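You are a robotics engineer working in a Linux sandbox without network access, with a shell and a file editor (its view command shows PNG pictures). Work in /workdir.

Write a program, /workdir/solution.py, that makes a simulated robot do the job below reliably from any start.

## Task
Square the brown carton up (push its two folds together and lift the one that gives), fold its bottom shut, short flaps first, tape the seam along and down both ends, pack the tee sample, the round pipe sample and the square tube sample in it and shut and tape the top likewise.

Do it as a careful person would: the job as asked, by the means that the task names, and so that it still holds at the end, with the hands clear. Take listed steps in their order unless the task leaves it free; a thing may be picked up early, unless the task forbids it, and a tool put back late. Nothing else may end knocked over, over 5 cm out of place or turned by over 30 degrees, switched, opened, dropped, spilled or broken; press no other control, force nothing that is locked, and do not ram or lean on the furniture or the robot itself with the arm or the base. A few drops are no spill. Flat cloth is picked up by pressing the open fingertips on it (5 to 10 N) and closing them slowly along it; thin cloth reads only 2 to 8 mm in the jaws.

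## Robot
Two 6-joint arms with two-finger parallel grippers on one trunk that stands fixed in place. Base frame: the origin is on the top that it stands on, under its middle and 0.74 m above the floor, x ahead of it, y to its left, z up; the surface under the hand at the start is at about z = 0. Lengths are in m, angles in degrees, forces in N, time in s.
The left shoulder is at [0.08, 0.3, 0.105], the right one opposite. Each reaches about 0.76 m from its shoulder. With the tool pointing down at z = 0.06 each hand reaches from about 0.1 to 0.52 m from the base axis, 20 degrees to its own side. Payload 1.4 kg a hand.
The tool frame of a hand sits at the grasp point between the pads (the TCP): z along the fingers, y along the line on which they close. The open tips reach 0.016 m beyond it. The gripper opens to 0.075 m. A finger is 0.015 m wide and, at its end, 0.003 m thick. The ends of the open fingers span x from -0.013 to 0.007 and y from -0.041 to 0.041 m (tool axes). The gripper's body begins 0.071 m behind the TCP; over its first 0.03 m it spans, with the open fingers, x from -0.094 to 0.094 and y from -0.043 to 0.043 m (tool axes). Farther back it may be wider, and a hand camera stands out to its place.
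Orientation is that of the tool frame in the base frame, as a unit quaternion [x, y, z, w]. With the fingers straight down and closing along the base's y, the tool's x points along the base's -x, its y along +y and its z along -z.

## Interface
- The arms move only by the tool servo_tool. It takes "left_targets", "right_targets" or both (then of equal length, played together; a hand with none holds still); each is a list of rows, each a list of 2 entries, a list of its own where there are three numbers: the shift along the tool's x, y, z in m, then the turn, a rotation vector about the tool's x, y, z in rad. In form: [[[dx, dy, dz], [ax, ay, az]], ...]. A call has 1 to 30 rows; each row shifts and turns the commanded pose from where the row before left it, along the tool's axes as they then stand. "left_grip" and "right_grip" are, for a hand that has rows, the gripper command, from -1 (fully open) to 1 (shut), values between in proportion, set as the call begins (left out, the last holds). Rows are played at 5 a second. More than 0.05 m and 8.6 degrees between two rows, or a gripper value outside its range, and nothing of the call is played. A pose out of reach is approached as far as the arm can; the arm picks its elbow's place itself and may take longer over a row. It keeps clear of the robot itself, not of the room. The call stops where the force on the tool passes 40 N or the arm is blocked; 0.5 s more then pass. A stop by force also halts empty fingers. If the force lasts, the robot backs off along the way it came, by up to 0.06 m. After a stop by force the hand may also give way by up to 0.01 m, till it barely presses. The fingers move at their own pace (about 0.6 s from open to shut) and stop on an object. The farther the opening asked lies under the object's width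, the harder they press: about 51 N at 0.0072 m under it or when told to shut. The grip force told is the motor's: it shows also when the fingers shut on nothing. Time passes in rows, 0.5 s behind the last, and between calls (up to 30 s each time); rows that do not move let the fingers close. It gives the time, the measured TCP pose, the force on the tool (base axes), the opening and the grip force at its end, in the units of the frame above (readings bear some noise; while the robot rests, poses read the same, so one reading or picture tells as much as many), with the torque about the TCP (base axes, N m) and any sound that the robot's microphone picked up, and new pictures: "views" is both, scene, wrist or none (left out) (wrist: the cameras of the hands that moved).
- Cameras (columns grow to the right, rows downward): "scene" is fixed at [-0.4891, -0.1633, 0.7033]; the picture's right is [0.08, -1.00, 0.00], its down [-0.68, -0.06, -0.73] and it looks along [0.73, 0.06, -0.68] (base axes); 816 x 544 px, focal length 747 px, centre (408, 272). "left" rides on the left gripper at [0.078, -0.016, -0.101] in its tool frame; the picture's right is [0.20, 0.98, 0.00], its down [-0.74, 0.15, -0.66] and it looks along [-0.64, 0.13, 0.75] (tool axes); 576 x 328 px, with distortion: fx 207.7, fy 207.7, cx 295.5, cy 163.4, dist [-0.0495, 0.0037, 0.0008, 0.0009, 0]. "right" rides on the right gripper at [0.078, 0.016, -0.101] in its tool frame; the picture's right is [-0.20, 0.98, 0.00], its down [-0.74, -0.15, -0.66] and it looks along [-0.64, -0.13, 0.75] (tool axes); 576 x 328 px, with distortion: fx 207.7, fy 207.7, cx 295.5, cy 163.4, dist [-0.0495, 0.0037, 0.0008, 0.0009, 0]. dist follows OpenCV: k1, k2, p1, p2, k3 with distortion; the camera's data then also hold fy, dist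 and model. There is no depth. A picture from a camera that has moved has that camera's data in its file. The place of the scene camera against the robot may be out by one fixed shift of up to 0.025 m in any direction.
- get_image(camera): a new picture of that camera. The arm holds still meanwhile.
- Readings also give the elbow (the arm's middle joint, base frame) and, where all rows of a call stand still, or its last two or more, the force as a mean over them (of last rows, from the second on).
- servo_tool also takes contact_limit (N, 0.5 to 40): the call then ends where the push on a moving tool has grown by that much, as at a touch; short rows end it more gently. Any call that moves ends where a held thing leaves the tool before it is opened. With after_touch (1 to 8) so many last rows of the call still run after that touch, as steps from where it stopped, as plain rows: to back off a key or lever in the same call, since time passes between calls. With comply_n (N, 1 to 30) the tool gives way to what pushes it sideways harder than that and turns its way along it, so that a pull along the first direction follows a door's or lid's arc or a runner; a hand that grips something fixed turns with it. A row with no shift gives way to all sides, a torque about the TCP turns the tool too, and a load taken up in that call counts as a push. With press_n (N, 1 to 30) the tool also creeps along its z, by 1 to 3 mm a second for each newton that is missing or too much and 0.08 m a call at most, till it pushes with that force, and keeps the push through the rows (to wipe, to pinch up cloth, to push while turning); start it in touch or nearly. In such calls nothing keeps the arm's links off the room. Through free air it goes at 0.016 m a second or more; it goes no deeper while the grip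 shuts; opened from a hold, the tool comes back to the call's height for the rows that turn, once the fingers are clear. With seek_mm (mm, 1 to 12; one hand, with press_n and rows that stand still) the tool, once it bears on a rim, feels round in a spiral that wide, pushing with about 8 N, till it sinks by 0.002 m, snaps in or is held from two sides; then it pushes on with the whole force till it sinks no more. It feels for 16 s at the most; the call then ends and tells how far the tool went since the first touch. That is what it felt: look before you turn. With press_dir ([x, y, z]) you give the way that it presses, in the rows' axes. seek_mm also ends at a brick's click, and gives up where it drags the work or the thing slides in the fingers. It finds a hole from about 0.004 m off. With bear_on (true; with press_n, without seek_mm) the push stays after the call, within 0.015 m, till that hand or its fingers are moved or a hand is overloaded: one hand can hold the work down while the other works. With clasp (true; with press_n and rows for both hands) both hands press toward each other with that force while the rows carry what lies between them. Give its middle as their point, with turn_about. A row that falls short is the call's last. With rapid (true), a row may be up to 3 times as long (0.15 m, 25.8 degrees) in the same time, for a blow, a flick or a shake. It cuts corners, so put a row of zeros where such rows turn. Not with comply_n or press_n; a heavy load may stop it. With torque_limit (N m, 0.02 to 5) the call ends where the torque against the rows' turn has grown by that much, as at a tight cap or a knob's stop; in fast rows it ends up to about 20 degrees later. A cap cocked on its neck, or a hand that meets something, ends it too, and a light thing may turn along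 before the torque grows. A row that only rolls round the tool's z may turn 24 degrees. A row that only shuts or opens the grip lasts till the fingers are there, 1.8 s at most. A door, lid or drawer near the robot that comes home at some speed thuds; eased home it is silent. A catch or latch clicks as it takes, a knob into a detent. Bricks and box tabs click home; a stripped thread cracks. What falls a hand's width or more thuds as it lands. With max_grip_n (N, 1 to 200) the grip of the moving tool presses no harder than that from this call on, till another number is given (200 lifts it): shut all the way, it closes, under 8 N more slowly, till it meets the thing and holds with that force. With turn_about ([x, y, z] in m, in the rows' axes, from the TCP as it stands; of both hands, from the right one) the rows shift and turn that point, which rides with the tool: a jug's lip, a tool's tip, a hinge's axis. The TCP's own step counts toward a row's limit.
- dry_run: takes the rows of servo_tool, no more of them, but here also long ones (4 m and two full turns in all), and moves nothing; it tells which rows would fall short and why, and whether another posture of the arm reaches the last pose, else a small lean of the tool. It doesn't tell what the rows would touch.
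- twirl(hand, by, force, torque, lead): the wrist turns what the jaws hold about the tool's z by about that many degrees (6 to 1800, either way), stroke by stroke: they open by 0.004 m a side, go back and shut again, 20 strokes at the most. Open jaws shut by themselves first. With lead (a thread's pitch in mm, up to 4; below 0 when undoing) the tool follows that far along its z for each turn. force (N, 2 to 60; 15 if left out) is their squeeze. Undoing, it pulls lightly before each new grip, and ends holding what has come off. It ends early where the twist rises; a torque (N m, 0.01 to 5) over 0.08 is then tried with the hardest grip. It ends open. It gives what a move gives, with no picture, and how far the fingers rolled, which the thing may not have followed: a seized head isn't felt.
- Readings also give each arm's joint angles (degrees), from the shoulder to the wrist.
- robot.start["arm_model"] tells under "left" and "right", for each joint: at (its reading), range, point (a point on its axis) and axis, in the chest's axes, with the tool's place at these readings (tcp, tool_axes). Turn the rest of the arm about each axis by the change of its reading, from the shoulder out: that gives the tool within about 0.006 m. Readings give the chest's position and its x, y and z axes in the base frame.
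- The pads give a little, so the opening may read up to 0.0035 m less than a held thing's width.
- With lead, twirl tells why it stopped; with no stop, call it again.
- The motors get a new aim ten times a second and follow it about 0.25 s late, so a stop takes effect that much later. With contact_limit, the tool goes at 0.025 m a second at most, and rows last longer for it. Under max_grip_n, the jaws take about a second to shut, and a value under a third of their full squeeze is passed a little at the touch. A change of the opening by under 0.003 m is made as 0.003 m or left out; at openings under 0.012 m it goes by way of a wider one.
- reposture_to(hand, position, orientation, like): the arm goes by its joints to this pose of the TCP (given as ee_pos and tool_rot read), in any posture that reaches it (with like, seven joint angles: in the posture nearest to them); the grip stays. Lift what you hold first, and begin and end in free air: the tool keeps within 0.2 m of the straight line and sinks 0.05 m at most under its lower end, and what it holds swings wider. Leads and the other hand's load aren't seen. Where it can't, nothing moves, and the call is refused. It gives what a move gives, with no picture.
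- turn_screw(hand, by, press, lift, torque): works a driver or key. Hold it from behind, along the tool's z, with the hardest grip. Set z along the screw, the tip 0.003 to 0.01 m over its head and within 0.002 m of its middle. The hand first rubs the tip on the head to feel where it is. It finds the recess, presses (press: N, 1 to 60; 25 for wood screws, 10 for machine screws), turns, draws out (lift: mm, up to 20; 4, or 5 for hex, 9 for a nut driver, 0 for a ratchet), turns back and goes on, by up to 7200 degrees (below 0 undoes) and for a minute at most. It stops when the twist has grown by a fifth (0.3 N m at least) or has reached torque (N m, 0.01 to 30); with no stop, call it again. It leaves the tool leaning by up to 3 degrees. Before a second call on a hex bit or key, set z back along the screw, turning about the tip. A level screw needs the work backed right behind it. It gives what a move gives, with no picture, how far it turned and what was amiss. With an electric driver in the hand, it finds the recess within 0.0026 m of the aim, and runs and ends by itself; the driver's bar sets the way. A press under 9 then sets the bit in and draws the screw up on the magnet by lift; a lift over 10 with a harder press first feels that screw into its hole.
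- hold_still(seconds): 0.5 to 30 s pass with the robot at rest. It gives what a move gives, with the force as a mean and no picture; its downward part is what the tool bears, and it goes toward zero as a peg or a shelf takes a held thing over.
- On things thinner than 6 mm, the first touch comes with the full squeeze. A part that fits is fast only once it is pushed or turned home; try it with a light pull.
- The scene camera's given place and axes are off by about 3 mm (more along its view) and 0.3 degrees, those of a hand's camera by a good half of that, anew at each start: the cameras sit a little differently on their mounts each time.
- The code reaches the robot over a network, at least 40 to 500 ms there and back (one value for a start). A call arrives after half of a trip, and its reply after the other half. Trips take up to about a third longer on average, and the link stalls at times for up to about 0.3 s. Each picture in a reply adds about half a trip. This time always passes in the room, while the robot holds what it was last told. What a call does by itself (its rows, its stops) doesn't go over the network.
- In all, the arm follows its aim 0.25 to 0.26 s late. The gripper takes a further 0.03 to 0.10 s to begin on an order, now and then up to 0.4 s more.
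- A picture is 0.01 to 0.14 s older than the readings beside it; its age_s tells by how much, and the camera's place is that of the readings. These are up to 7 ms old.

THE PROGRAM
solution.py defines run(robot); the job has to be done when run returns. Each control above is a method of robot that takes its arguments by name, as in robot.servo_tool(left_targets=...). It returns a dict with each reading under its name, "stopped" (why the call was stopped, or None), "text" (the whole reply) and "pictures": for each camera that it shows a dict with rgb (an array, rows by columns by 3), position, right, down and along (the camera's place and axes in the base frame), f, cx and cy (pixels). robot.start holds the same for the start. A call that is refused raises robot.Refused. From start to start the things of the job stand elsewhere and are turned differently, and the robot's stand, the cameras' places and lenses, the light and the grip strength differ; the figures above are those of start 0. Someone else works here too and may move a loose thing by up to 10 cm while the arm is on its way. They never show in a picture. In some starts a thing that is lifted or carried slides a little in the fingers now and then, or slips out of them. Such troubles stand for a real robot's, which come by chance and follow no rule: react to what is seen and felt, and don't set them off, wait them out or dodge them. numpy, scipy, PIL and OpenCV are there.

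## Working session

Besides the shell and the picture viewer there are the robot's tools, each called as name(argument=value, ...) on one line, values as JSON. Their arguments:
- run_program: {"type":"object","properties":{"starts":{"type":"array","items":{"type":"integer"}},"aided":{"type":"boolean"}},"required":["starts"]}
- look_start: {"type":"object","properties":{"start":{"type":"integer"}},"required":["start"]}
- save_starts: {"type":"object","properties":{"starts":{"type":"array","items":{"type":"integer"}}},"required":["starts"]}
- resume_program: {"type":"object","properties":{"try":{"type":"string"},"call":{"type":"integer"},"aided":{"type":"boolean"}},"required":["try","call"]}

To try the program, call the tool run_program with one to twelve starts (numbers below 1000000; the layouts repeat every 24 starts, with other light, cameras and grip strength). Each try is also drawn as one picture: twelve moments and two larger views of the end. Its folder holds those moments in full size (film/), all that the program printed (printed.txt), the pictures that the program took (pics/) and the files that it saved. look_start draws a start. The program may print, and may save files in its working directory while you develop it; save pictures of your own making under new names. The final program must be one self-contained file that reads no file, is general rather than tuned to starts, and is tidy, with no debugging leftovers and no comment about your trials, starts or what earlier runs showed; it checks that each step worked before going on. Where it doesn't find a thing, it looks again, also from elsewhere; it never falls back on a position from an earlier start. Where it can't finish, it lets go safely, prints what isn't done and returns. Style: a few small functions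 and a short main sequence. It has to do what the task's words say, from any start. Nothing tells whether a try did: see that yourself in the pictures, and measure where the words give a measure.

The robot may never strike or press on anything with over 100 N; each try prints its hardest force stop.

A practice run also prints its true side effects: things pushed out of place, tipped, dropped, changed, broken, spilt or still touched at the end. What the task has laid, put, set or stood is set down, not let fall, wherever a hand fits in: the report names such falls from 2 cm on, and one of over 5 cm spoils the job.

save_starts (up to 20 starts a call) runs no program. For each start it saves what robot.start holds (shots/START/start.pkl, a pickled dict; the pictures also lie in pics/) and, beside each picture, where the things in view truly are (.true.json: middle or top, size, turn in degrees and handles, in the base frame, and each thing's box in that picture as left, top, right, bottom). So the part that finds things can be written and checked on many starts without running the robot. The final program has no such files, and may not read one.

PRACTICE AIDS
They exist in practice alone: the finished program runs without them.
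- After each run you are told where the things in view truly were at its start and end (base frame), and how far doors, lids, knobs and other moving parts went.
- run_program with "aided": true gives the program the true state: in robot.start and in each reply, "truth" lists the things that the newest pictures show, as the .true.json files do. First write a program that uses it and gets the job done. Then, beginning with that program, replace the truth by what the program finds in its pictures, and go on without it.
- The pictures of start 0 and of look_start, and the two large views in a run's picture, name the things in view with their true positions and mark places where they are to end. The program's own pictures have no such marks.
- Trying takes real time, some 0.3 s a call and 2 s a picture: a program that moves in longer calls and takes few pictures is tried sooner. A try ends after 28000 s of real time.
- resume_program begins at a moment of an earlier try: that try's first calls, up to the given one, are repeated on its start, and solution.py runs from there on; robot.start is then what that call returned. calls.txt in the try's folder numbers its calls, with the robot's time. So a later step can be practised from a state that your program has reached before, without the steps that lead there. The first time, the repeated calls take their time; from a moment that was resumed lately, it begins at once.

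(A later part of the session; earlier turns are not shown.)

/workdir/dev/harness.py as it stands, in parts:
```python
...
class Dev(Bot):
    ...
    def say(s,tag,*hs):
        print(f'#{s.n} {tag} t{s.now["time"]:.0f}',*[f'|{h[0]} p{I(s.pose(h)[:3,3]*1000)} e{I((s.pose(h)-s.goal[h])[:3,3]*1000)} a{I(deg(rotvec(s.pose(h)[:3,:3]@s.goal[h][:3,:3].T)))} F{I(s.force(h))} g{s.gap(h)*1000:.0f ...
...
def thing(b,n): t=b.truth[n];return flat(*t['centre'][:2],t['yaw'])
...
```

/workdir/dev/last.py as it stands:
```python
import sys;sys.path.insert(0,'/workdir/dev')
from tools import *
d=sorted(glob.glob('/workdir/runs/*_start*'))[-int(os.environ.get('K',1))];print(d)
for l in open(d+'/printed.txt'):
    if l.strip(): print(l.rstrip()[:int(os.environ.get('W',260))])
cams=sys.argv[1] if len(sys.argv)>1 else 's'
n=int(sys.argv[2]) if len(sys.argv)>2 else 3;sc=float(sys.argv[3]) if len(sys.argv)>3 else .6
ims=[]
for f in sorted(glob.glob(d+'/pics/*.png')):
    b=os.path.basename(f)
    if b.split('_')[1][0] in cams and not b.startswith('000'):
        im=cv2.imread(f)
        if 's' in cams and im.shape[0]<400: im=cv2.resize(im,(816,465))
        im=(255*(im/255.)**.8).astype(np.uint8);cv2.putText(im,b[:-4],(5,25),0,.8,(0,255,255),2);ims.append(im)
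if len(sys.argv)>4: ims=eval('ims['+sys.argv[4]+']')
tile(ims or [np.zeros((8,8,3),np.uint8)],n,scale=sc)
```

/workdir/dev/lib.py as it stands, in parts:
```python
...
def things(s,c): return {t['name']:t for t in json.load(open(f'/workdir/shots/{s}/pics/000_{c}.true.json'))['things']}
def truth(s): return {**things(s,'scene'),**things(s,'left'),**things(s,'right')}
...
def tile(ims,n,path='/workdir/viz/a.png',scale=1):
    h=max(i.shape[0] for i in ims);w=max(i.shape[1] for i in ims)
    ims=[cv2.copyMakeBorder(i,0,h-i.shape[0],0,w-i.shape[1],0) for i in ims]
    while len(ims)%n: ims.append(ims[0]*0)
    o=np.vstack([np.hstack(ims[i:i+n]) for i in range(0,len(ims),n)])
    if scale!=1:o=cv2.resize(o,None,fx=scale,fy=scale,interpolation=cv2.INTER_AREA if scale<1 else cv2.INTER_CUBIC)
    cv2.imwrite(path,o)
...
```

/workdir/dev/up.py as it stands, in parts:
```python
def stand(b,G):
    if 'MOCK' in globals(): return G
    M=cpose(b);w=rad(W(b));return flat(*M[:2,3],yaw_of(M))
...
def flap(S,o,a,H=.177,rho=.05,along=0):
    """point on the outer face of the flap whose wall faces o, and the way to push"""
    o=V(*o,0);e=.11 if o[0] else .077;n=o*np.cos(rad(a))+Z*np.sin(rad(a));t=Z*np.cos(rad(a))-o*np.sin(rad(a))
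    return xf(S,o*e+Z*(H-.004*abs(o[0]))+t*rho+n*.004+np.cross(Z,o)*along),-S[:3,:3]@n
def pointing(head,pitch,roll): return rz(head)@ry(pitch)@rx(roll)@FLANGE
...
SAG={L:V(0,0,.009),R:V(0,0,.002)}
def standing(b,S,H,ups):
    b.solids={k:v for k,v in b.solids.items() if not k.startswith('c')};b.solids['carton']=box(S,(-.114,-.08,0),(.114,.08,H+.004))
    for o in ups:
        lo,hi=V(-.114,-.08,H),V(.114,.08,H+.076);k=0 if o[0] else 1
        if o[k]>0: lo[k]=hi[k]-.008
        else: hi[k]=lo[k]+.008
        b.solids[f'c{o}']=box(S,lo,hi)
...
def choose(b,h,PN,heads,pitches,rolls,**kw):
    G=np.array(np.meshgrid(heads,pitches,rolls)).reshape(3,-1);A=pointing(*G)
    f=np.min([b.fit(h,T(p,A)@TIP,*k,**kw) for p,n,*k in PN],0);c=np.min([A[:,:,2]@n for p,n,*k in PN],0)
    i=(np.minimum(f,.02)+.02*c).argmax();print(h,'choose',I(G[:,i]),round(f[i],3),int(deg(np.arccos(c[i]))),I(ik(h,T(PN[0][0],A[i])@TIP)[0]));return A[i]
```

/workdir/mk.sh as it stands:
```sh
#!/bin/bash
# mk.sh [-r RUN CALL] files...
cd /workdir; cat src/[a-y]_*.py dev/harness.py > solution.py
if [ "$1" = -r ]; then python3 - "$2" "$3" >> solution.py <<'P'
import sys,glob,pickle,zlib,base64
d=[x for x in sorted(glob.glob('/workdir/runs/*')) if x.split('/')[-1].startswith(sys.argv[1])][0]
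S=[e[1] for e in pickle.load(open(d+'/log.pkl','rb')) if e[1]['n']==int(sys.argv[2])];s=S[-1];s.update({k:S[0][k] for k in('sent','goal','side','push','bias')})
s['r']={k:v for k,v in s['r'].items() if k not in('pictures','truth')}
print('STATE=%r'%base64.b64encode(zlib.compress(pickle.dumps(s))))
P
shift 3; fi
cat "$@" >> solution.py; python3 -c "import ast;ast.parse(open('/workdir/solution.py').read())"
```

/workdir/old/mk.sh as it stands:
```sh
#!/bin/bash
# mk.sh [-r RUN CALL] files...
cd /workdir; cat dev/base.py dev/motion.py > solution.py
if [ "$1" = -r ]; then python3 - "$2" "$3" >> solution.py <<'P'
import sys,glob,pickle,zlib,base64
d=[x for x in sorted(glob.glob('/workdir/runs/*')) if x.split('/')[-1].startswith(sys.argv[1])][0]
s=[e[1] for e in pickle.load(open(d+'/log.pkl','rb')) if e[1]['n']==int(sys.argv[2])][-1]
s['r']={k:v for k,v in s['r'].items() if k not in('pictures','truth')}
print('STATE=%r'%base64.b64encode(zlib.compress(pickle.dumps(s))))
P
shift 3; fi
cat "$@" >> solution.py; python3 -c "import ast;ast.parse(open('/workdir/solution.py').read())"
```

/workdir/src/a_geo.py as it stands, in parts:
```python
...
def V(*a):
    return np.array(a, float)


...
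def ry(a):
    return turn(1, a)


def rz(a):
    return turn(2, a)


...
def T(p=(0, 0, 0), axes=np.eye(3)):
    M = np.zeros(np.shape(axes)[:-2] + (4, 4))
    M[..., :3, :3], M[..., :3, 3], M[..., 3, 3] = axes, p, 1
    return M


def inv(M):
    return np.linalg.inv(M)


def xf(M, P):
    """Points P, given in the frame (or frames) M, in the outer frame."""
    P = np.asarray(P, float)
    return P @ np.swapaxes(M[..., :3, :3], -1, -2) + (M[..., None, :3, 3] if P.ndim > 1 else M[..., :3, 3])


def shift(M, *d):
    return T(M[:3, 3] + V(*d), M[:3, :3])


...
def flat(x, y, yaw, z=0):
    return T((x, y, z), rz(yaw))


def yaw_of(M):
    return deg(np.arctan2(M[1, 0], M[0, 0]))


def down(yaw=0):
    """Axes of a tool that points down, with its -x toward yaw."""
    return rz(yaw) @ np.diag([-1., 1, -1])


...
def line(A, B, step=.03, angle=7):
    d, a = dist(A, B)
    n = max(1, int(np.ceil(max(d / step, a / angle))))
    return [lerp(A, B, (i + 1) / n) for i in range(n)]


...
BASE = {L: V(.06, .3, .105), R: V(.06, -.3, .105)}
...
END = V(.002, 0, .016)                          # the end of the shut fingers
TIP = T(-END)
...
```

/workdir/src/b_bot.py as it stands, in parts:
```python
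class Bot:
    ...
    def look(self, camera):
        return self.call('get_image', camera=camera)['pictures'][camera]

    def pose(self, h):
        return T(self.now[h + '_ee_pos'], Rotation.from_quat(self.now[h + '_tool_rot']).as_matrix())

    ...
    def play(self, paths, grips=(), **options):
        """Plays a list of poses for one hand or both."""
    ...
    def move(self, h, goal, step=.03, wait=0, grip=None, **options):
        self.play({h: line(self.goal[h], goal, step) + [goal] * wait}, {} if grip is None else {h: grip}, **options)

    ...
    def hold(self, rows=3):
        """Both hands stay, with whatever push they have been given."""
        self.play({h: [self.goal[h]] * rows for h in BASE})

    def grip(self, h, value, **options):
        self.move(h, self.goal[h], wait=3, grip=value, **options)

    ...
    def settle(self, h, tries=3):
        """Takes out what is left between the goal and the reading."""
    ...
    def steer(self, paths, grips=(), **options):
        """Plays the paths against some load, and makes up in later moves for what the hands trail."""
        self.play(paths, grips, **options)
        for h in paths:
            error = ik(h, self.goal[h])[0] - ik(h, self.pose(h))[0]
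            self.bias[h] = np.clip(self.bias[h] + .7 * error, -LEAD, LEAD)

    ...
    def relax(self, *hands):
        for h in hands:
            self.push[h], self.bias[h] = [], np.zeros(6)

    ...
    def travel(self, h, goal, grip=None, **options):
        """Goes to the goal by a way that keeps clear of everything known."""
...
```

resume_program(try="052_start12", call=201, aided=true)

```text
start 12: the program ran to its end; ended at 434 s after 39 calls; force stops 0; side effects: lab carton is still touched; lab carton back bottom is still touched; lab carton front bottom is still touched; picture: runs/054_start12/film.png
truly, at the start (base frame, m): tee sample middle [0.763, -0.298, 0.018], turned 95.0 degrees; brown carton inside top [0.145, -0.155, 0.079], turned -72.0 degrees; round pipe sample middle [0.749, -0.124, 0.019], turned 77.0 degrees; square tube sample middle [0.68, -0.454, 0.015], turned -110.0 degrees; brown carton back top flap middle [0.318, -0.257, 0.011], turned to 0.0 degrees (shut 90.0, open 0.0); brown carton back wall middle [0.233, -0.284, 0.011], turned to 178.0 degrees (shut 90.0, open 0.0); red tape gun middle [0.471, -0.48, 0.029], turned 50.0 degrees; leaflet middle [0.466, 0.017, 0.133], turned -43.0 degrees; brown carton front top flap middle [0.273, -0.114, 0.002], turned to 0.0 degrees (shut 90.0, open 0.0); brown carton back bottom flap middle [0.149, -0.311, 0.011], turned to 0.0 degrees (shut 90.0, open 0.0); brown carton left top flap middle [0.258, -0.082, 0.008], turned to 0.0 degrees (shut 90.0, open 0.0); brown carton left wall middle [0.177, -0.108, 0.008], turned to 2.0 degrees (shut 90.0, open 0.0); brown carton front bottom flap middle [0.103, -0.168, 0.002], turned to 0.0 degrees (shut 90.0,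 open 0.0); brown carton left bottom flap middle [0.096, -0.133, 0.008], turned to 0.0 degrees (shut 90.0, open 0.0)
truly, at the end (base frame, m): brown carton middle [0.308, -0.26, 0.128], turned -43.0 degrees; tee sample middle [0.763, -0.298, 0.018], turned 95.0 degrees; brown carton inside top [0.361, -0.203, 0.171], turned -43.0 degrees; round pipe sample middle [0.749, -0.124, 0.019], turned 77.0 degrees; square tube sample middle [0.68, -0.454, 0.015], turned -110.0 degrees; brown carton front bottom flap middle [0.313, -0.255, 0.216], turned to 7.7 degrees (shut 90.0, open 0.0); brown carton back bottom flap middle [0.417, -0.152, 0.214], turned to 2.4 degrees (shut 90.0, open 0.0); brown carton left bottom flap middle [0.308, -0.156, 0.174], turned to 89.5 degrees (shut 90.0, open 0.0); brown carton back wall middle [0.417, -0.152, 0.125], turned to 92.6 degrees (shut 90.0, open 0.0); brown carton left wall middle [0.281, -0.13, 0.126], turned to 87.4 degrees (shut 90.0, open 0.0); brown carton front top flap middle [0.306, -0.262, 0.039], turned to -1.2 degrees (shut 90.0, open 0.0); brown carton right bottom flap middle [0.418, -0.254, 0.173], turned to 90.2 degrees (shut 90.0, open 0.0); brown carton left top flap middle [0.28, -0.131, 0.042], turned to 1.1 degrees (shut 90.0, open 0.0); brown carton back top flap middle [0.411, -0.159, 0.037], turned to 11.4 degrees (shut 90.0, open 0.0); leaflet middle [0.475, 0.018, 0.133], turned -45.0 degrees; brown carton right top flap middle [0.443, -0.283, 0.042], turned to 0.0 degrees (shut 90.0, open 0.0)
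truly, parts that move: brown carton back top flap turns from 90 (shut) to 0 (open) degrees: 0 at the start, 0 to 12.4 on the way, 11.4 at the end; brown carton back wall turns from 90 (shut) to 0 (open) degrees: 178 at the start, 92.3 to 178 on the way, 92.6 at the end; brown carton front top flap turns from 90 (shut) to 0 (open) degrees: 0 at the start, -2.2 to 0.6 on the way, -1.2 at the end; brown carton back bottom flap turns from 90 (shut) to 0 (open) degrees: 0 at the start, -1.1 to 6.7 on the way, 2.4 at the end; brown carton left top flap turns from 90 (shut) to 0 (open) degrees: 0 at the start, 0 to 1.1 on the way, 1.1 at the end; brown carton left wall turns from 90 (shut) to 0 (open) degrees: 2 at the start, 2 to 87.7 on the way, 87.4 at the end; brown carton front bottom flap turns from 90 (shut) to 0 (open) degrees: 0 at the start, 0 to 12.5 on the way, 7.7 at the end; brown carton left bottom flap turns from 90 (shut) to 0 (open) degrees: 0 at the start, 0 to 89.6 on the way, 89.5 at the end
```

```bash
cd /workdir && W=200 python3 dev/last.py slr 2 .7 -4: | sed 's/ T[-0-9?/]* / /'
```

```text
/workdir/runs/054_start12
['(-11,-47,111,74,-24,-24)', '(-31,-36,124,74,-45,-66)'] [0.0093 0.0134]
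#212 pinch t404 |l p(337,-126,220) e(-1,-1,-1) a(0,1,0) F(-1,0,3) g3 W87.4 B90/90/0/-1 C(330,-226,128)(-48,0,-91)
#217 pre t412 |r p(230,-258,249) e(-2,1,0) a(0,0,0) F(-1,-5,3) g0 W87.4 B90/90/0/-1 C(330,-226,127)(-47,0,-91)
#221 12 t416 |l p(333,-130,220) e(-5,-4,0) a(-1,1,-1) F(3,1,3) g3 |r p(246,-248,251) e(5,2,3) a(1,-1,0) F(-4,-1,4) g0 W87.4 B90/90/10/-1 C(330,-227,128)(-48,0,-91)
#225 24 t420 |l p(336,-127,220) e(-1,-1,0) a(0,0,0) F(2,3,3) g3 |r p(248,-243,244) e(-2,0,-1) a(0,0,0) F(-2,-6,6) g0 W87.4 B90/90/10/2 C(334,-225,129)(-46,0,-92)
#229 36 t423 |l p(343,-122,220) e(5,4,-1) a(0,0,1) F(4,4,1) g3 |r p(256,-238,237) e(-2,-3,-4) a(-1,1,-1) F(-6,-3,2) g0 W87.4 B90/90/9/5 C(343,-220,132)(-45,0,-95)
#233 50 t427 |l p(347,-118,220) e(9,7,-1) a(1,-1,2) F(8,6,2) g3 |r p(261,-232,225) e(-5,-5,-6) a(-1,2,-1) F(-7,-12,4) g0 W87.4 B90/90/8/7 C(351,-215,133)(-44,0,-96)
#237 68 t430 |l p(349,-117,220) e(11,9,0) a(1,-1,3) F(12,5,3) g3 |r p(264,-231,206) e(-9,-10,-11) a(-2,3,-2) F(-10,-15,4) g0 W87.4 B90/90/8/2 C(359,-209,126)(-43,0,-91)
   >>#240 ['stopped in row 1 (left hand): the arm was blocked; the commanded pose is now the measured one']
TROUBLE stopped: stopped in row 1 (left hand): the arm was blocked; the commanded pose is now the measured one ['job:524', 'follow:326', 'steer:318', 'play:439']
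END call 240
```

```bash
cd /workdir && ls runs/053_start12/pics | tail -8; python3 - <<'E'
import sys;sys.path.insert(0,'dev')
from lib import *
f=sorted(glob.glob('runs/053_start12/pics/*.png'))
ims=[cv2.imread([x for x in f if c in x][-1]) for c in('left','right')]
s=cv2.imread([x for x in f if 'scene' in x][-1])[130:400,330:640]
ims=[(255*(i/255.)**.7).astype(np.uint8) for i in ims+[cv2.resize(s,(576,502))]]
tile(ims,3,scale=1.1)
E
```

```text
298_scene.json
298_scene.png
299_left.json
299_left.png
299_right.json
299_right.png
299_scene.json
299_scene.png
```

View /workdir/viz/a.png

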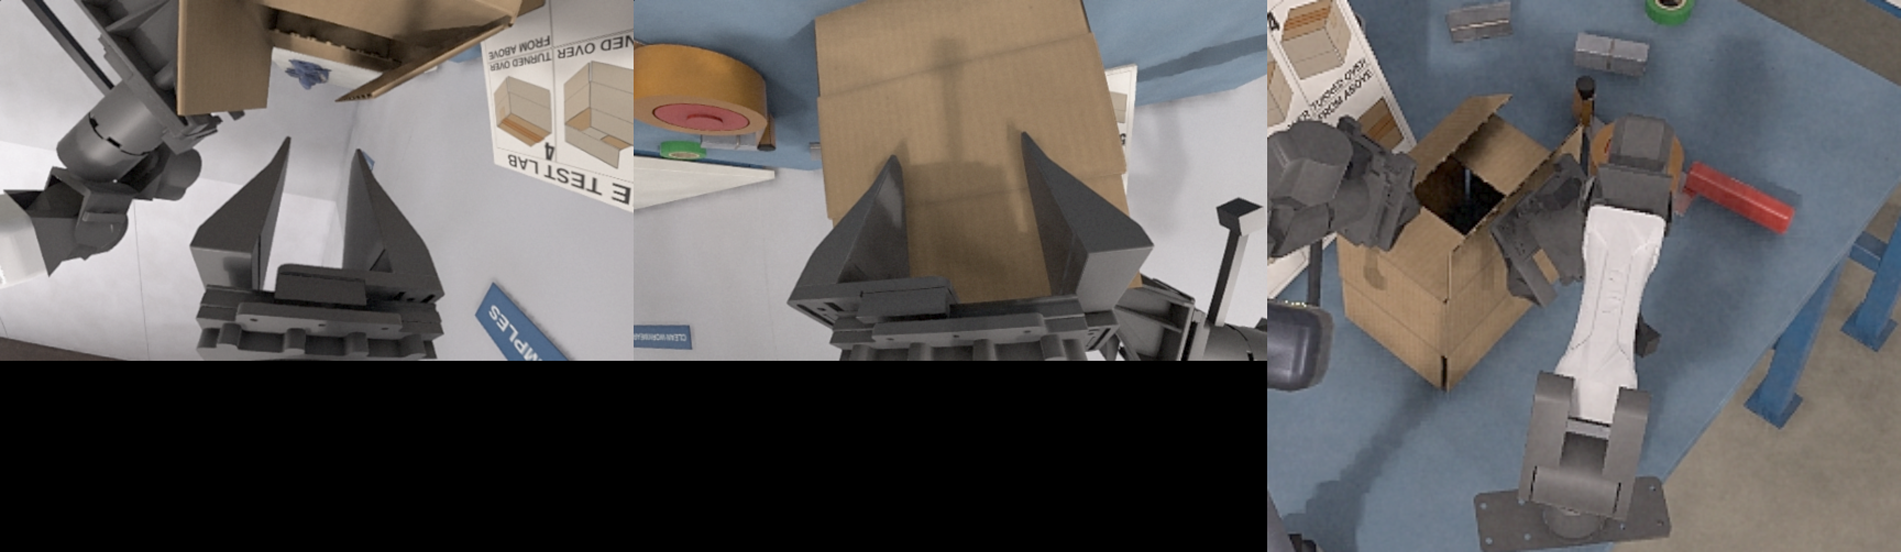

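```bash
cd /workdir && cat > dev/p26.py <<'E'
def job(b):
    H=.177
    def see(G):
        b.look('scene');S=stand(b,G);standing(b,S,H,[(0,-1)]);return S,yaw_of(S)
    S,y=see(flat(.354,-.215,-46));u,v=S[:3,0],S[:3,1];b.relax(L,R)
    AL=pointing(y,20,0);lt=lambda x,yy,z:T(xf(S,(x,yy,H+z))+SAG[L]+Z*.005,AL)@TIP
    lw=lambda d,z=0:T(xf(S,(-.04,.083+d,H-.014+z))+SAG[L],pointing(y-28,40,0))@TIP
    AF=pointing(y+75,38,0);rt=lambda d,z:T(xf(S,(-.04,-.081+d,H+z))+SAG[R],AF)@TIP
    b.play({L:line(b.goal[L],lw(.02,.07))+line(lw(.02,.07),lw(.02)),R:line(b.goal[R],rt(-.025,.058))},{L:1,R:1});b.settle(L);b.settle(R)
    b.play({L:line(b.goal[L],lw(0),.01),R:line(b.goal[R],rt(0,.058),.01)});b.say('pre',L,R)
    for d,z,F in((.008,.057,5),(.015,.056,8),(.022,.054,11),(.03,.051,13),(.04,.046,13),(.048,.036,10)):
        b.push={R:[(v*F-Z*F*d*10,END)],L:[(-v*F,END)]}
        b.steer({R:line(b.goal[R],rt(d,z),.004),L:[b.goal[L]]});b.say(str(F),L,R)
    for a in(65,78,89):
        p,n=flap(S,(0,-1),a,rho=.056,along=-.04);F=flap(S,(0,-1),a*.9)[1]*11;b.push={R:[(F,END)],L:[(-(F@v)*v,END)]}
        b.steer({R:line(b.goal[R],T(p+SAG[R],AF)@TIP,.005),L:[b.goal[L]]});b.say(str(a),L,R)
    b.hold(25);b.relax(L,R);b.play({R:line(b.goal[R],rt(.04,.046),.008)+line(rt(.04,.046),rt(-.01,.07)),L:line(b.goal[L],lw(.02))+line(lw(.02),lw(.02,.1))},views='scene');b.say('rel')
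    S=stand(b,S);b.move(L,lt(-.085,0,.08),grip=-.9);b.settle(L);b.move(L,lt(-.085,0,.042),.01)
    for z,F,g in((.03,5,-.6),(.018,11,-.2),(.008,16,.1),(.003,21,.2)):
        b.push[L]=[(V(0,0,-F),END)];b.steer({L:line(b.goal[L],lt(-.085,0,z),.004)},{L:g});b.say(str(F),L)
    b.look('scene');b.say('hold',L)
E
./mk.sh -r 053 241 dev/up.py dev/p26.py && python3 dev/mock.py 12
```

```text
! reach left (-45,44,14,76,22,20) -3.4 4 5
TROUBLE the left hand cannot reach there ['job:525', 'play:439', 'play:270']
END call 260
```

resume_program(try="053_start12", call=241, aided=true)

```text
start 12: the program ran to its end; ended at 479 s after 18 calls; force stops 0; side effects: lab carton back is still touched; lab carton front bottom is still touched; picture: runs/055_start12/film.png
truly, at the start (base frame, m): tee sample middle [0.763, -0.298, 0.018], turned 95.0 degrees; brown carton inside top [0.145, -0.155, 0.079], turned -72.0 degrees; round pipe sample middle [0.749, -0.124, 0.019], turned 77.0 degrees; square tube sample middle [0.68, -0.454, 0.015], turned -110.0 degrees; brown carton back top flap middle [0.318, -0.257, 0.011], turned to 0.0 degrees (shut 90.0, open 0.0); brown carton back wall middle [0.233, -0.284, 0.011], turned to 178.0 degrees (shut 90.0, open 0.0); red tape gun middle [0.471, -0.48, 0.029], turned 50.0 degrees; leaflet middle [0.466, 0.017, 0.133], turned -43.0 degrees; brown carton front top flap middle [0.273, -0.114, 0.002], turned to 0.0 degrees (shut 90.0, open 0.0); brown carton back bottom flap middle [0.149, -0.311, 0.011], turned to 0.0 degrees (shut 90.0, open 0.0); brown carton left top flap middle [0.258, -0.082, 0.008], turned to 0.0 degrees (shut 90.0, open 0.0); brown carton left wall middle [0.177, -0.108, 0.008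], turned to 2.0 degrees (shut 90.0, open 0.0); brown carton front bottom flap middle [0.103, -0.168, 0.002], turned to 0.0 degrees (shut 90.0, open 0.0); brown carton left bottom flap middle [0.096, -0.133, 0.008], turned to 0.0 degrees (shut 90.0, open 0.0)
truly, at the end (base frame, m): brown carton middle [0.31, -0.264, 0.126], turned -46.0 degrees; tee sample middle [0.763, -0.298, 0.018], turned 95.0 degrees; brown carton inside top [0.365, -0.211, 0.171], turned -46.0 degrees; round pipe sample middle [0.749, -0.124, 0.019], turned 77.0 degrees; square tube sample middle [0.68, -0.454, 0.015], turned -110.0 degrees; brown carton front bottom flap middle [0.337, -0.237, 0.177], turned to 90.3 degrees (shut 90.0, open 0.0); brown carton left bottom flap middle [0.316, -0.161, 0.173], turned to 90.3 degrees (shut 90.0, open 0.0); brown carton back bottom flap middle [0.404, -0.183, 0.201], turned to 50.6 degrees (shut 90.0, open 0.0); brown carton back wall middle [0.425, -0.163, 0.127], turned to 92.5 degrees (shut 90.0, open 0.0); brown carton left wall middle [0.291, -0.132, 0.126], turned to 87.5 degrees (shut 90.0, open 0.0); brown carton right bottom flap middle [0.42, -0.265, 0.173], turned to 90.1 degrees (shut 90.0, open 0.0); brown carton back top flap middle [0.426, -0.162, 0.038], turned to -0.7 degrees (shut 90.0, open 0.0); brown carton front top flap middle [0.312, -0.262, 0.038], turned to 4.5 degrees (shut 90.0, open 0.0); brown carton left top flap middle [0.291, -0.133, 0.041], turned to 1.0 degrees (shut 90.0, open 0.0); brown carton right wall middle [0.445, -0.294, 0.126], turned to 87.5 degrees (shut 90.0, open 0.0); leaflet middle [0.475, 0.018, 0.133], turned -45.0 degrees
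truly, parts that move: brown carton back top flap turns from 90 (shut) to 0 (open) degrees: 0 at the start, -0.7 to 13.1 on the way, -0.7 at the end; brown carton back wall turns from 90 (shut) to 0 (open) degrees: 178 at the start, 91.6 to 178 on the way, 92.5 at the end; brown carton front top flap turns from 90 (shut) to 0 (open) degrees: 0 at the start, -11.4 to 4.5 on the way, 4.5 at the end; brown carton back bottom flap turns from 90 (shut) to 0 (open) degrees: 0 at the start, -0.9 to 90.3 on the way, 50.6 at the end; brown carton left top flap turns from 90 (shut) to 0 (open) degrees: 0 at the start, 0 to 1.1 on the way, 1 at the end; brown carton left wall turns from 90 (shut) to 0 (open) degrees: 2 at the start, 2 to 88.4 on the way, 87.5 at the end; brown carton front bottom flap turns from 90 (shut) to 0 (open) degrees: 0 at the start, 0 to 90.3 on the way, 90.3 at the end; brown carton left bottom flap turns from 90 (shut) to 0 (open) degrees: 0 at the start, 0 to 90.3 on the way, 90.3 at the end
```

```bash
cd /workdir && W=200 python3 dev/last.py slr 2 .7 -4: | sed 's/ T[-0-9?/]* / /'
```

```text
/workdir/runs/055_start12
#249 pre t463 |l p(382,-120,185) e(-2,-2,1) a(0,0,0) F(8,-7,4) g0 |r p(256,-246,247) e(-2,2,-1) a(0,1,1) F(0,-4,3) g0 W87.5 B90/90/1/51 C(354,-215,126)(-46,0,-90)
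#250 5 t464 |l p(373,-126,185) e(-10,-7,1) a(-1,1,-1) F(8,-4,1) g0 |r p(267,-239,250) e(3,3,3) a(0,-1,1) F(-4,-7,3) g0 W87.4 B90/90/4/51 C(352,-222,140)(-43,1,-101)
#251 8 t465 |l p(371,-122,181) e(-13,-4,-3) a(0,2,-1) F(6,2,-1) g0 |r p(275,-236,253) e(6,1,7) a(0,-2,0) F(-6,-9,4) g0 W87.4 B90/90/7/51 C(355,-221,142)(-39,0,-105)
#252 11 t466 |l p(371,-120,179) e(-13,-1,-5) a(1,2,-1) F(5,4,-4) g0 |r p(281,-232,256) e(7,1,12) a(1,-3,0) F(-6,-10,6) g0 W87.4 B90/90/12/51 C(357,-219,143)(-38,0,-107)
#253 13 t468 |l p(370,-116,177) e(-13,2,-7) a(1,3,-1) F(8,4,-1) g0 |r p(287,-228,254) e(7,-1,13) a(0,-4,0) F(-9,-12,10) g0 W87.5 B90/90/16/51 C(361,-217,142)(-35,0,-108)
#254 13 t469 |l p(376,-116,179) e(-7,3,-5) a(1,2,0) F(10,4,-1) g0 |r p(288,-226,237) e(2,-6,1) a(-1,-1,-1) F(-8,-14,10) g0 W87.4 B90/90/27/51 C(366,-213,134)(-37,0,-101)
#255 10 t470 |l p(393,-119,188) e(9,-1,4) a(-1,-2,1) F(7,2,0) g0 |r p(285,-220,216) e(-8,-5,-10) a(-1,3,-1) F(-7,-11,11) g0 W87.4 B90/90/34/51 C(373,-208,126)(-46,0,-90)
#256 65 t471 |l p(398,-115,187) e(14,3,3) a(-1,-2,1) F(0,6,-4) g0 |r p(289,-215,212) e(-7,-4,-6) a(-1,2,-1) F(-4,-8,18) g0 W87.4 B90/90/42/51 C(377,-204,126)(-46,0,-90)
#257 78 t472 |l p(404,-110,186) e(20,9,2) a(1,-3,3) F(1,6,-5) g0 |r p(293,-209,208) e(-6,-2,2) a(0,1,0) F(-5,-9,21) g0 W87.4 B90/90/43/51 C(383,-198,125)(-46,0,-90)
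#258 89 t474 |l p(392,-119,187) e(8,0,3) a(0,-2,1) F(0,2,-4) g0 |r p(304,-202,199) e(2,5,3) a(1,-2,1) F(-1,-2,15) g0 W87.5 B90/90/90/51 C(371,-210,126)(-46,0,-90)
! reach left (-45,45,14,76,22,20) -4.5 4 5
TROUBLE the left hand cannot reach there ['job:525', 'play:439', 'play:270']
END call 259
```

```bash
cd /workdir
cat dev/p21.py | head -30; cat dev/gunplan.py | head -50; ls dev; python3 - <<'E'
import cv2,glob
im=cv2.imread('/workdir/runs/053_start12/pics/299_scene.png');print(im.shape)
E
```

```text
def cnow(b,G,z):
    if 'MOCK' in globals(): return G
    M=cpose(b);return flat(*M[:2,3],yaw_of(M),z)
def job(b):
    G=T((.335,-.265,.079),rz(-81));y0,z0=.005,.02
    C=T((.287,-.212,.079),rz(-67))
    def both(h,C,d=0): return C@T((-.114-d,y0,z0),rx(70)@ry(116))@TIP if h==L else T(xf(C,(.12+d,y0,z0)),rz(yaw_of(C))@rx(56)@ry(37)@down(-90))@TIP
    u=G[:3,0];b.push={L:[(u*3,END)],R:[(-u*3,END)]}
    b.play({h:[both(h,c) for c in line(C,G,.008,2)] for h in(L,R)});b.push={L:[],R:[]}
    b.play({h:line(b.goal[h],both(h,G,.03),.01) for h in(L,R)},views='scene');b.say('slid')
    C=cnow(b,G,.079);u=C[:3,0];b.solids['carton']=box(C,(-.114,-.126,-.079),(.114,.126,.079))
    b.travel(R,fk(R,V(-65,25,70,60,0,0)))
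    H=V(0,-.05,.077);ps=60
    def pin(B,d=0,phi=0): return B@T(H,rx(-phi))@T((-.04,-.055-d,0),rz(-ps)@frame((0,1,0),(-1,0,0)))@T((0,0,-d))
    t=time.time();b.travel(L,pin(C,.028),grip=0);b.settle(L);b.say(f'pre {time.time()-t:.1f}',L)
    b.move(L,pin(C),.01,views='both');b.say('in',L)
    b.grip(L,1);b.say('grip',L)
    G=T((.33,-.23,.079),rz(-60))
    at=lambda a,d:lerp(C,G,(a/90)**2)@T((0,0,.126*np.sin(rad(a))+.079*np.cos(rad(a))-.079+d),rx(-a))
    b.push[L]=[(V(0,0,1.5),V(0,0,.09))]
    for a in range(0,90,15):
        b.play({L:[pin(at(k,.01*min(1,k/15)),0,25*k/90) for k in range(a+3,a+16,3)]},views='scene' if a%30 else 'none');b.say(f'turn{a+15}',L)
    b.play({L:[pin(at(90,.01-.012*t),0,25*(1-t)) for t in np.linspace(0,1,8)]});b.say('down',L)
    b.push[L]=[];b.grip(L,0);b.move(L,pin(at(90,0),.03),.01,views='scene');b.say('out')
exec(open('dev/tools.py').read())
ROLLER=V(.141,-.050,.029)
NAT=T(ROLLER,rz(-5))            # native gun frame in bbox frame: origin at roller, -x along handle
GB=np.array([[0,0,0,.028],[-.05,.025,0,.03],[-.108,.051,0,.058],[-.18,.013,0,.02],[-.22,.013,0,.02],[-.26,.013,0,.02],[-.285,.013,0,.02]])
def grasp(beta,flip,x=-.20):
    """tool in the native gun frame; beta>0: fingers lean toward the nose; flip: camera toward the handle's end"""
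    return T((x,.014,-.004),ry(-beta)@down(0 if flip else 180))
def gun_at(x,z,g):
    """native gun frame in the seam frame (x travel, z up)"""
    return T((x,0,z),ry(-g)@np.array([[-1,0,0],[0,0,1],[0,1,0.]]))
def keys(g0=88,g1=40,g2=85):
    a=.1265
    return [(-a-.02,-.045,g0),(-a,-.045,g0),(-a,.0125,g0),(-.04,.0125,g0-10),(.03,.0125,g0-15),(a,.0125,g1),(a,-.05,g1),(a,-.05,g2),(a+.03,-.05,g2)]
def score(S,G,obs,H,ks,v=0):
    out=[]
    for h in H:
        for x,z,g in ks:
            N=S@T((0,0,h))@gun_at(x,z,g);q,m=ik('right',N@G)
            P,r,_=balls('right',q,.022);c=selfclear('right',q,.022);Q=xf(N,GB[:,:3])
            o=min(outside(P,r,obs),outside(Q,GB[:,3],obs));(s,e,w,cc)=chain('right',q)[1]
            own=min((seg(Q,s,e)-.04-GB[:,3]).min(),(seg(Q,e,w)-.035-GB[:,3]).min(),(seg(Q,V(.06,-.3,0),V(.06,-.3,.12))-.06-GB[:,3]).min(),(seg(Q,V(0,0,.1),V(-.195,0,.6))-.02-GB[:,3]).min(),(P[:,2]-r).min())
            out.append((m/400,c+.01,o,own))
            if v: print(h,x,z,g,q.round(0),round(m),np.round(out[-1][1:],3))
    S0=box(S,(-.114,-.079,0),(.114,.079,.25))
    k=outside(np.array([[.06,-.3,.1],[0,0,.05]]),V(.075,.05),[S0])
    k2=outside(xf(S,[(a,b,.01) for a in(-.114,0,.114) for b in(-.079,.079)]),0,obs)
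    return min(np.min(out),k,k2+.005)
if __name__=='__main__':
    from scipy.optimize import minimize
    obs=[tent(layout(0)['leaf'][0])];rng=np.random.default_rng(0);res=[]
    for flip in(0,1):
      for beta in((-30,0,25,45) if flip==0 else (-45,-25,0,30)):
        G=grasp(beta,flip);f=lambda p:-score(T((p[0],p[1],0),rz(p[2]*300)),G,obs,(.183,.108),keys())+max(0,np.hypot(p[0]-.06,p[1]-.3)-.68)
        c=sorted([(f(p),tuple(p)) for p in rng.uniform((.15,-.35,-.6),(.5,.1,.6),(250,3))])[:2]
        for _,p in c:
            r=minimize(f,p,method='Nelder-Mead',options=dict(maxfev=120,initial_simplex=np.vstack([p,p+np.eye(3)*.04])));print(flip,beta,round(-r.fun,3),r.x[:2].round(3),round(r.x[2]*300),flush=True)
base.py
cal.py
cart.py
col.pkl
fitcol.py
fitcol2.py
gun.py
gunplan.py
harness.py
hist.py
kin.py
last.py
lib.py
mock.py
mont.py
motion.py
p1.py
p10.py
p11.py
p12.py
p13.py
p14.py
p15.py
p16.py
p17.py
p18.py
p19.py
p2.py
p20.py
p21.py
p22.py
p23.py
p24.py
p25.py
p26.py
p3.py
p4.py
p5.py
p6.py
p7.py
p8.py
p9.py
t.py
t1.py
tools.py
up.py
(544, 816, 3)
```

```bash
cd /workdir && ls runs/02[89]*/pics runs/030*/pics | grep png | tr '\n' ' '; ls shots/0 shots/0/pics start0; python3 - <<'E'
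import sys;sys.path.insert(0,'dev')
from lib import *
ims=[]
for s in(0,3,10):
    im=cv2.imread(f'shots/{s}/pics/000_right.png');t=things(s,'right').get('red tape gun')
    if t: x0,y0,x1,y1=t['box'];print(s,t);ims.append(cv2.resize(im[max(0,y0-15):y1+15,max(0,x0-15):x1+15],None,fx=3,fy=3,interpolation=cv2.INTER_CUBIC))
tile(ims,3)
E
```

```text
043_right.png 043_scene.png 051_right.png 051_scene.png 054_right.png 054_scene.png 057_right.png 057_scene.png 058_left.png 062_right.png 062_scene.png 063_left.png 063_left.png 067_left.png 068_left.png 083_left.png 087_left.png 102_left.png 105_left.png 117_left.png 121_left.png shots/0:
pics
start.pkl

shots/0/pics:
000_left.json
000_left.png
000_left.true.json
000_right.json
000_right.png
000_right.true.json
000_scene.json
000_scene.png
000_scene.true.json

start0:
pics
0 {'name': 'red tape gun', 'centre': [0.401, -0.41, 0.029], 'size': [0.307, 0.125, 0.058], 'yaw': 50.0, 'tilt': 0, 'foot_top_z': [0.0, 0.058], 'handles': [[0.354, -0.492, 0.029]], 'box': [-8, 21, 287, 211]}
3 {'name': 'red tape gun', 'centre': [0.401, -0.41, 0.029], 'size': [0.307, 0.125, 0.058], 'yaw': 50.0, 'tilt': 0, 'foot_top_z': [0.0, 0.058], 'handles': [[0.354, -0.492, 0.029]], 'box': [9, 50, 296, 201]}
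10 {'name': 'red tape gun', 'centre': [0.144, -0.523, 0.029], 'size': [0.307, 0.125, 0.058], 'yaw': 5.0, 'tilt': 0, 'foot_top_z': [0.0, 0.058], 'handles': [[0.052, -0.548, 0.029]], 'box': [227, -21, 391, 207]}
```

View /workdir/viz/a.png

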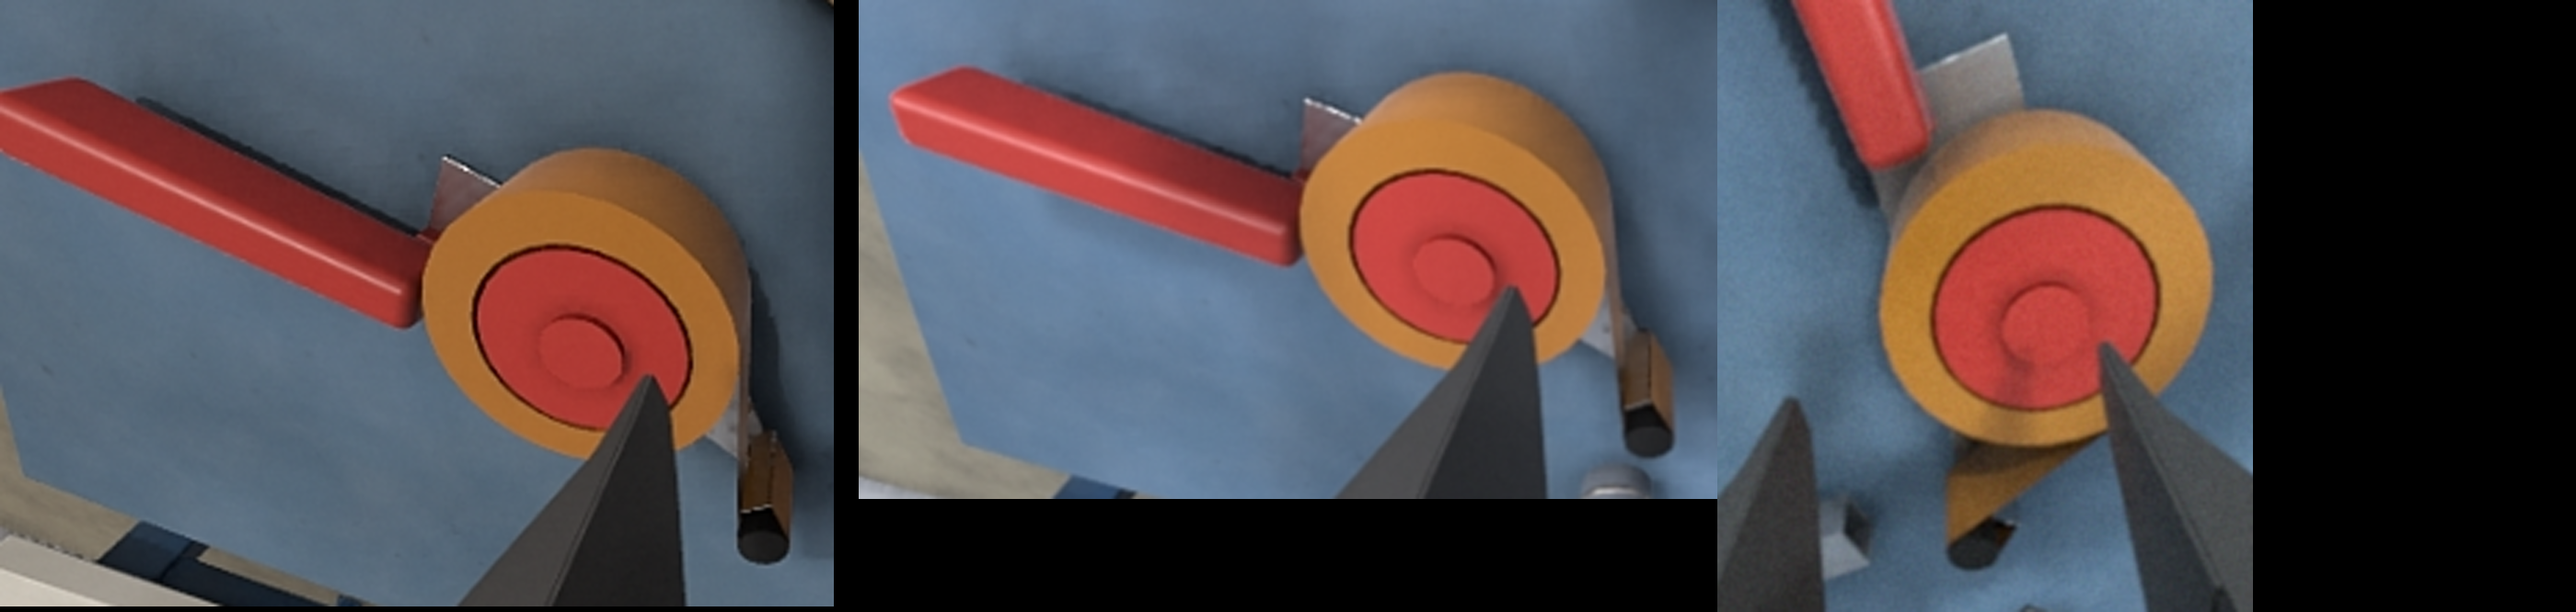

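```bash
cd /workdir && cat > dev/gun2.py <<'E'
NAT=T((.141,-.050,.029),rz(-5))
GB=np.array([[0,0,0,.028],[-.05,.025,0,.03],[-.108,.051,0,.058],[-.18,.013,0,.02],[-.22,.013,0,.02],[-.26,.013,0,.02],[-.285,.013,0,.02]])
GRASP=T((-.205,.014,-.006),down(180));GI=inv(GRASP)
WEIGHT=(V(0,0,4.5),xf(GI,(-.12,.03,0)))
def gun_at(x,z,g): return T((x,0,z),ry(-g)@np.array([[-1,0,0],[0,0,1],[0,1,0.]]))
def gun_err(b,S):
    """true minus read place of the gun's middle, in the frame S"""
    if 'MOCK' in globals() or 'red tape gun' not in b.truth_now: return V(0,0,0)
    return S[:3,:3].T@(V(*b.truth_now['red tape gun']['centre'])-xf(b.pose(R)@GI@inv(NAT),(0,0,.029)))
def take_gun(b):
    M=thing(b,'red tape gun')@NAT@GRASP;b.mem['gunhome']=M
    b.travel(R,shift(M,0,0,.08));b.grip(R,-.6);b.settle(R);b.move(R,M,.015);b.settle(R);b.grip(R,1)
    b.solids.pop('gun');b.load[R]=np.c_[xf(GI,GB[:,:3]),GB[:,3]];b.push[R]=[WEIGHT]
    b.move(R,shift(M,0,0,.08),.015)
E
cat > dev/p27.py <<'E'
def job(b):
    H=.177
    def see(G):
        b.look('scene');S=stand(b,G);standing(b,S,H+.045,[]);return S,yaw_of(S)
    S,y=see(flat(.371,-.21,-46));u,v=S[:3,0],S[:3,1];b.relax(L,R)
    b.play({R:line(b.goal[R],shift(b.goal[R],*Z*.05),.008)+line(shift(b.goal[R],*Z*.05),shift(b.goal[R],*Z*.06-v*.05)),L:line(b.goal[L],shift(b.goal[L],*v*.012-u*.1))})
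    S,y=see(S);G=flat(.31,-.2,-50)
    As=choose(b,R,[(xf(K,(.134,0,.1)),-K[:3,0]) for K in(S,)],range(0,100,10),range(20,85,5),range(-120,121,20),gap=0)
    both=lambda h,C,d=0:T(xf(C,(-.114-d,0,.1))+SAG[L],pointing(yaw_of(C),22,0))@TIP if h==L else T(xf(C,(.117+d,0,.1)),As)@TIP
    b.travel(L,both(L,S,.03));b.grip(L,-1);b.travel(R,both(R,S,.03));b.settle(L);b.settle(R);b.play({h:line(b.goal[h],both(h,S),.01) for h in BASE})
    b.push={L:[(u*3,END)],R:[(-u*3,END)]};b.play({h:[both(h,c) for c in line(S,G,.008,2)] for h in BASE});b.relax(L,R)
    b.play({h:line(b.goal[h],both(h,G,.025),.01) for h in BASE});S,y=see(G);b.say('slid');u,v=S[:3,0],S[:3,1]
    take_gun(b)
    AL=pointing(y,20,0);lt=lambda x,yy,z:T(xf(S,(x,yy,H+z))+SAG[L]+Z*.005,AL)@TIP
    b.travel(L,lt(-.085,0,.085));b.settle(L);b.move(L,lt(-.085,0,.042),.01)
    for z,F,g in((.03,5,-.6),(.018,11,-.2),(.008,16,.1),(.003,21,.2)):
        b.push[L]=[(V(0,0,-F),END)];b.steer({L:line(b.goal[L],lt(-.085,0,z),.004)},{L:g});b.say(str(F),L)
    b.look('scene');S=stand(b,S);standing(b,S,H,[]);Q=S@T((0,0,H+.0025),rz(180))
    g=lambda x,z,a:Q@gun_at(x,z,a)@GRASP
    b.travel(R,g(-.16,-.04,88));b.settle(R);b.look('scene');b.say('gun',R,L);print(gun_err(b,Q),b.truth['red tape gun'])
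E
./mk.sh -r 055 259 dev/up.py dev/gun2.py dev/p27.py && python3 dev/mock.py 12
```

```text
right choose (70,20,80) 0.016 65 (-25,43,74,76,-69,-24)
[0. 0. 0.] {'name': 'red tape gun', 'centre': [0.471, -0.48, 0.029], 'size': [0.307, 0.125, 0.058], 'yaw': 50.0, 'tilt': 0, 'foot_top_z': [0.0, 0.058], 'handles': [[0.424, -0.563, 0.029]]}
END call 302
```

resume_program(try="055_start12", call=259, aided=true)

```text
start 12: the program ran to its end; ended at 533 s after 34 calls; force stops 0; side effects: lab carton back bottom is still touched; lab carton front bottom is still touched; lab tape gun is still touched; picture: runs/056_start12/film.png
truly, at the start (base frame, m): tee sample middle [0.763, -0.298, 0.018], turned 95.0 degrees; brown carton inside top [0.145, -0.155, 0.079], turned -72.0 degrees; round pipe sample middle [0.749, -0.124, 0.019], turned 77.0 degrees; square tube sample middle [0.68, -0.454, 0.015], turned -110.0 degrees; brown carton back top flap middle [0.318, -0.257, 0.011], turned to 0.0 degrees (shut 90.0, open 0.0); brown carton back wall middle [0.233, -0.284, 0.011], turned to 178.0 degrees (shut 90.0, open 0.0); red tape gun middle [0.471, -0.48, 0.029], turned 50.0 degrees; leaflet middle [0.466, 0.017, 0.133], turned -43.0 degrees; brown carton front top flap middle [0.273, -0.114, 0.002], turned to 0.0 degrees (shut 90.0, open 0.0); brown carton back bottom flap middle [0.149, -0.311, 0.011], turned to 0.0 degrees (shut 90.0, open 0.0); brown carton left top flap middle [0.258, -0.082, 0.008], turned to 0.0 degrees (shut 90.0, open 0.0); brown carton left wall middle [0.177, -0.108, 0.008], turned to 2.0 degrees (shut 90.0, open 0.0); brown carton front bottom flap middle [0.103, -0.168, 0.002], turned to 0.0 degrees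 (shut 90.0, open 0.0); brown carton left bottom flap middle [0.096, -0.133, 0.008], turned to 0.0 degrees (shut 90.0, open 0.0)
truly, at the end (base frame, m): brown carton middle [0.249, -0.248, 0.126], turned -48.0 degrees; tee sample middle [0.763, -0.298, 0.018], turned 95.0 degrees; brown carton inside top [0.306, -0.196, 0.171], turned -48.0 degrees; round pipe sample middle [0.749, -0.124, 0.019], turned 77.0 degrees; square tube sample middle [0.68, -0.454, 0.015], turned -110.0 degrees; brown carton left bottom flap middle [0.257, -0.145, 0.173], turned to 89.8 degrees (shut 90.0, open 0.0); brown carton left wall middle [0.233, -0.116, 0.126], turned to 87.4 degrees (shut 90.0, open 0.0); red tape gun middle [0.474, -0.487, 0.105], turned 46.0 degrees; brown carton front bottom flap middle [0.277, -0.222, 0.18], turned to 85.7 degrees (shut 90.0, open 0.0); brown carton back bottom flap middle [0.339, -0.175, 0.181], turned to 84.9 degrees (shut 90.0, open 0.0); brown carton back wall middle [0.367, -0.149, 0.126], turned to 92.6 degrees (shut 90.0, open 0.0); brown carton left top flap middle [0.233, -0.116, 0.042], turned to 1.0 degrees (shut 90.0, open 0.0); brown carton right bottom flap middle [0.359, -0.252, 0.173], turned to 90.0 degrees (shut 90.0, open 0.0); brown carton front top flap middle [0.25, -0.247, 0.038], turned to 1.2 degrees (shut 90.0, open 0.0); brown carton right top flap middle [0.383, -0.281, 0.042], turned to 0.0 degrees (shut 90.0, open 0.0); leaflet middle [0.475, 0.018, 0.133], turned -45.0 degrees
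truly, parts that move: brown carton back top flap turns from 90 (shut) to 0 (open) degrees: 0 at the start, -0.7 to 13.1 on the way, 0.7 at the end; brown carton back wall turns from 90 (shut) to 0 (open) degrees: 178 at the start, 91.9 to 178 on the way, 92.6 at the end; brown carton front top flap turns from 90 (shut) to 0 (open) degrees: 0 at the start, -11.4 to 4.5 on the way, 1.2 at the end; brown carton back bottom flap turns from 90 (shut) to 0 (open) degrees: 0 at the start, 0 to 90.3 on the way, 84.9 at the end; brown carton left top flap turns from 90 (shut) to 0 (open) degrees: 0 at the start, 0 to 1 on the way, 1 at the end; brown carton left wall turns from 90 (shut) to 0 (open) degrees: 2 at the start, 2 to 88.1 on the way, 87.4 at the end; brown carton front bottom flap turns from 90 (shut) to 0 (open) degrees: 0 at the start, 0 to 90.3 on the way, 85.7 at the end; brown carton left bottom flap turns from 90 (shut) to 0 (open) degrees: 0 at the start, 0 to 90.3 on the way, 89.8 at the end
```

```bash
cd /workdir && W=260 python3 dev/last.py s 2 .9 -2: | sed 's/ T[-0-9?/]* / /'
```

```text
/workdir/runs/056_start12
right choose (70,20,80) 0.016 65 (-25,42,75,76,-69,-24)
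#274 slid t501 W87.4 B90/90/52/50 C(307,-199,127)(-48,0,-90)
#290 5 t529 |l p(236,-127,222) e(-4,-2,-6) a(0,1,-1) F(1,-6,6) g60 W87.4 B90/90/70/68 C(308,-198,126)(-48,0,-90)
#291 11 t530 |l p(235,-121,201) e(-5,4,-15) a(2,2,-1) F(0,0,11) g45 W87.4 B90/90/90/90 C(308,-198,126)(-48,0,-90)
#292 16 t531 |l p(236,-124,198) e(-4,2,-8) a(1,1,-1) F(-1,0,16) g34 W87.4 B90/90/90/90 C(308,-198,126)(-48,0,-90)
   >>#293 ['stopped in row 2 (left hand): the arm was blocked (hand on something outside); the commanded pose is now the measured one']
TROUBLE stopped: stopped in row 2 (left hand): the arm was blocked (hand on something outside); the commanded pose is now the measured one ['job:539', 'steer:318', 'play:439']
END call 293
```

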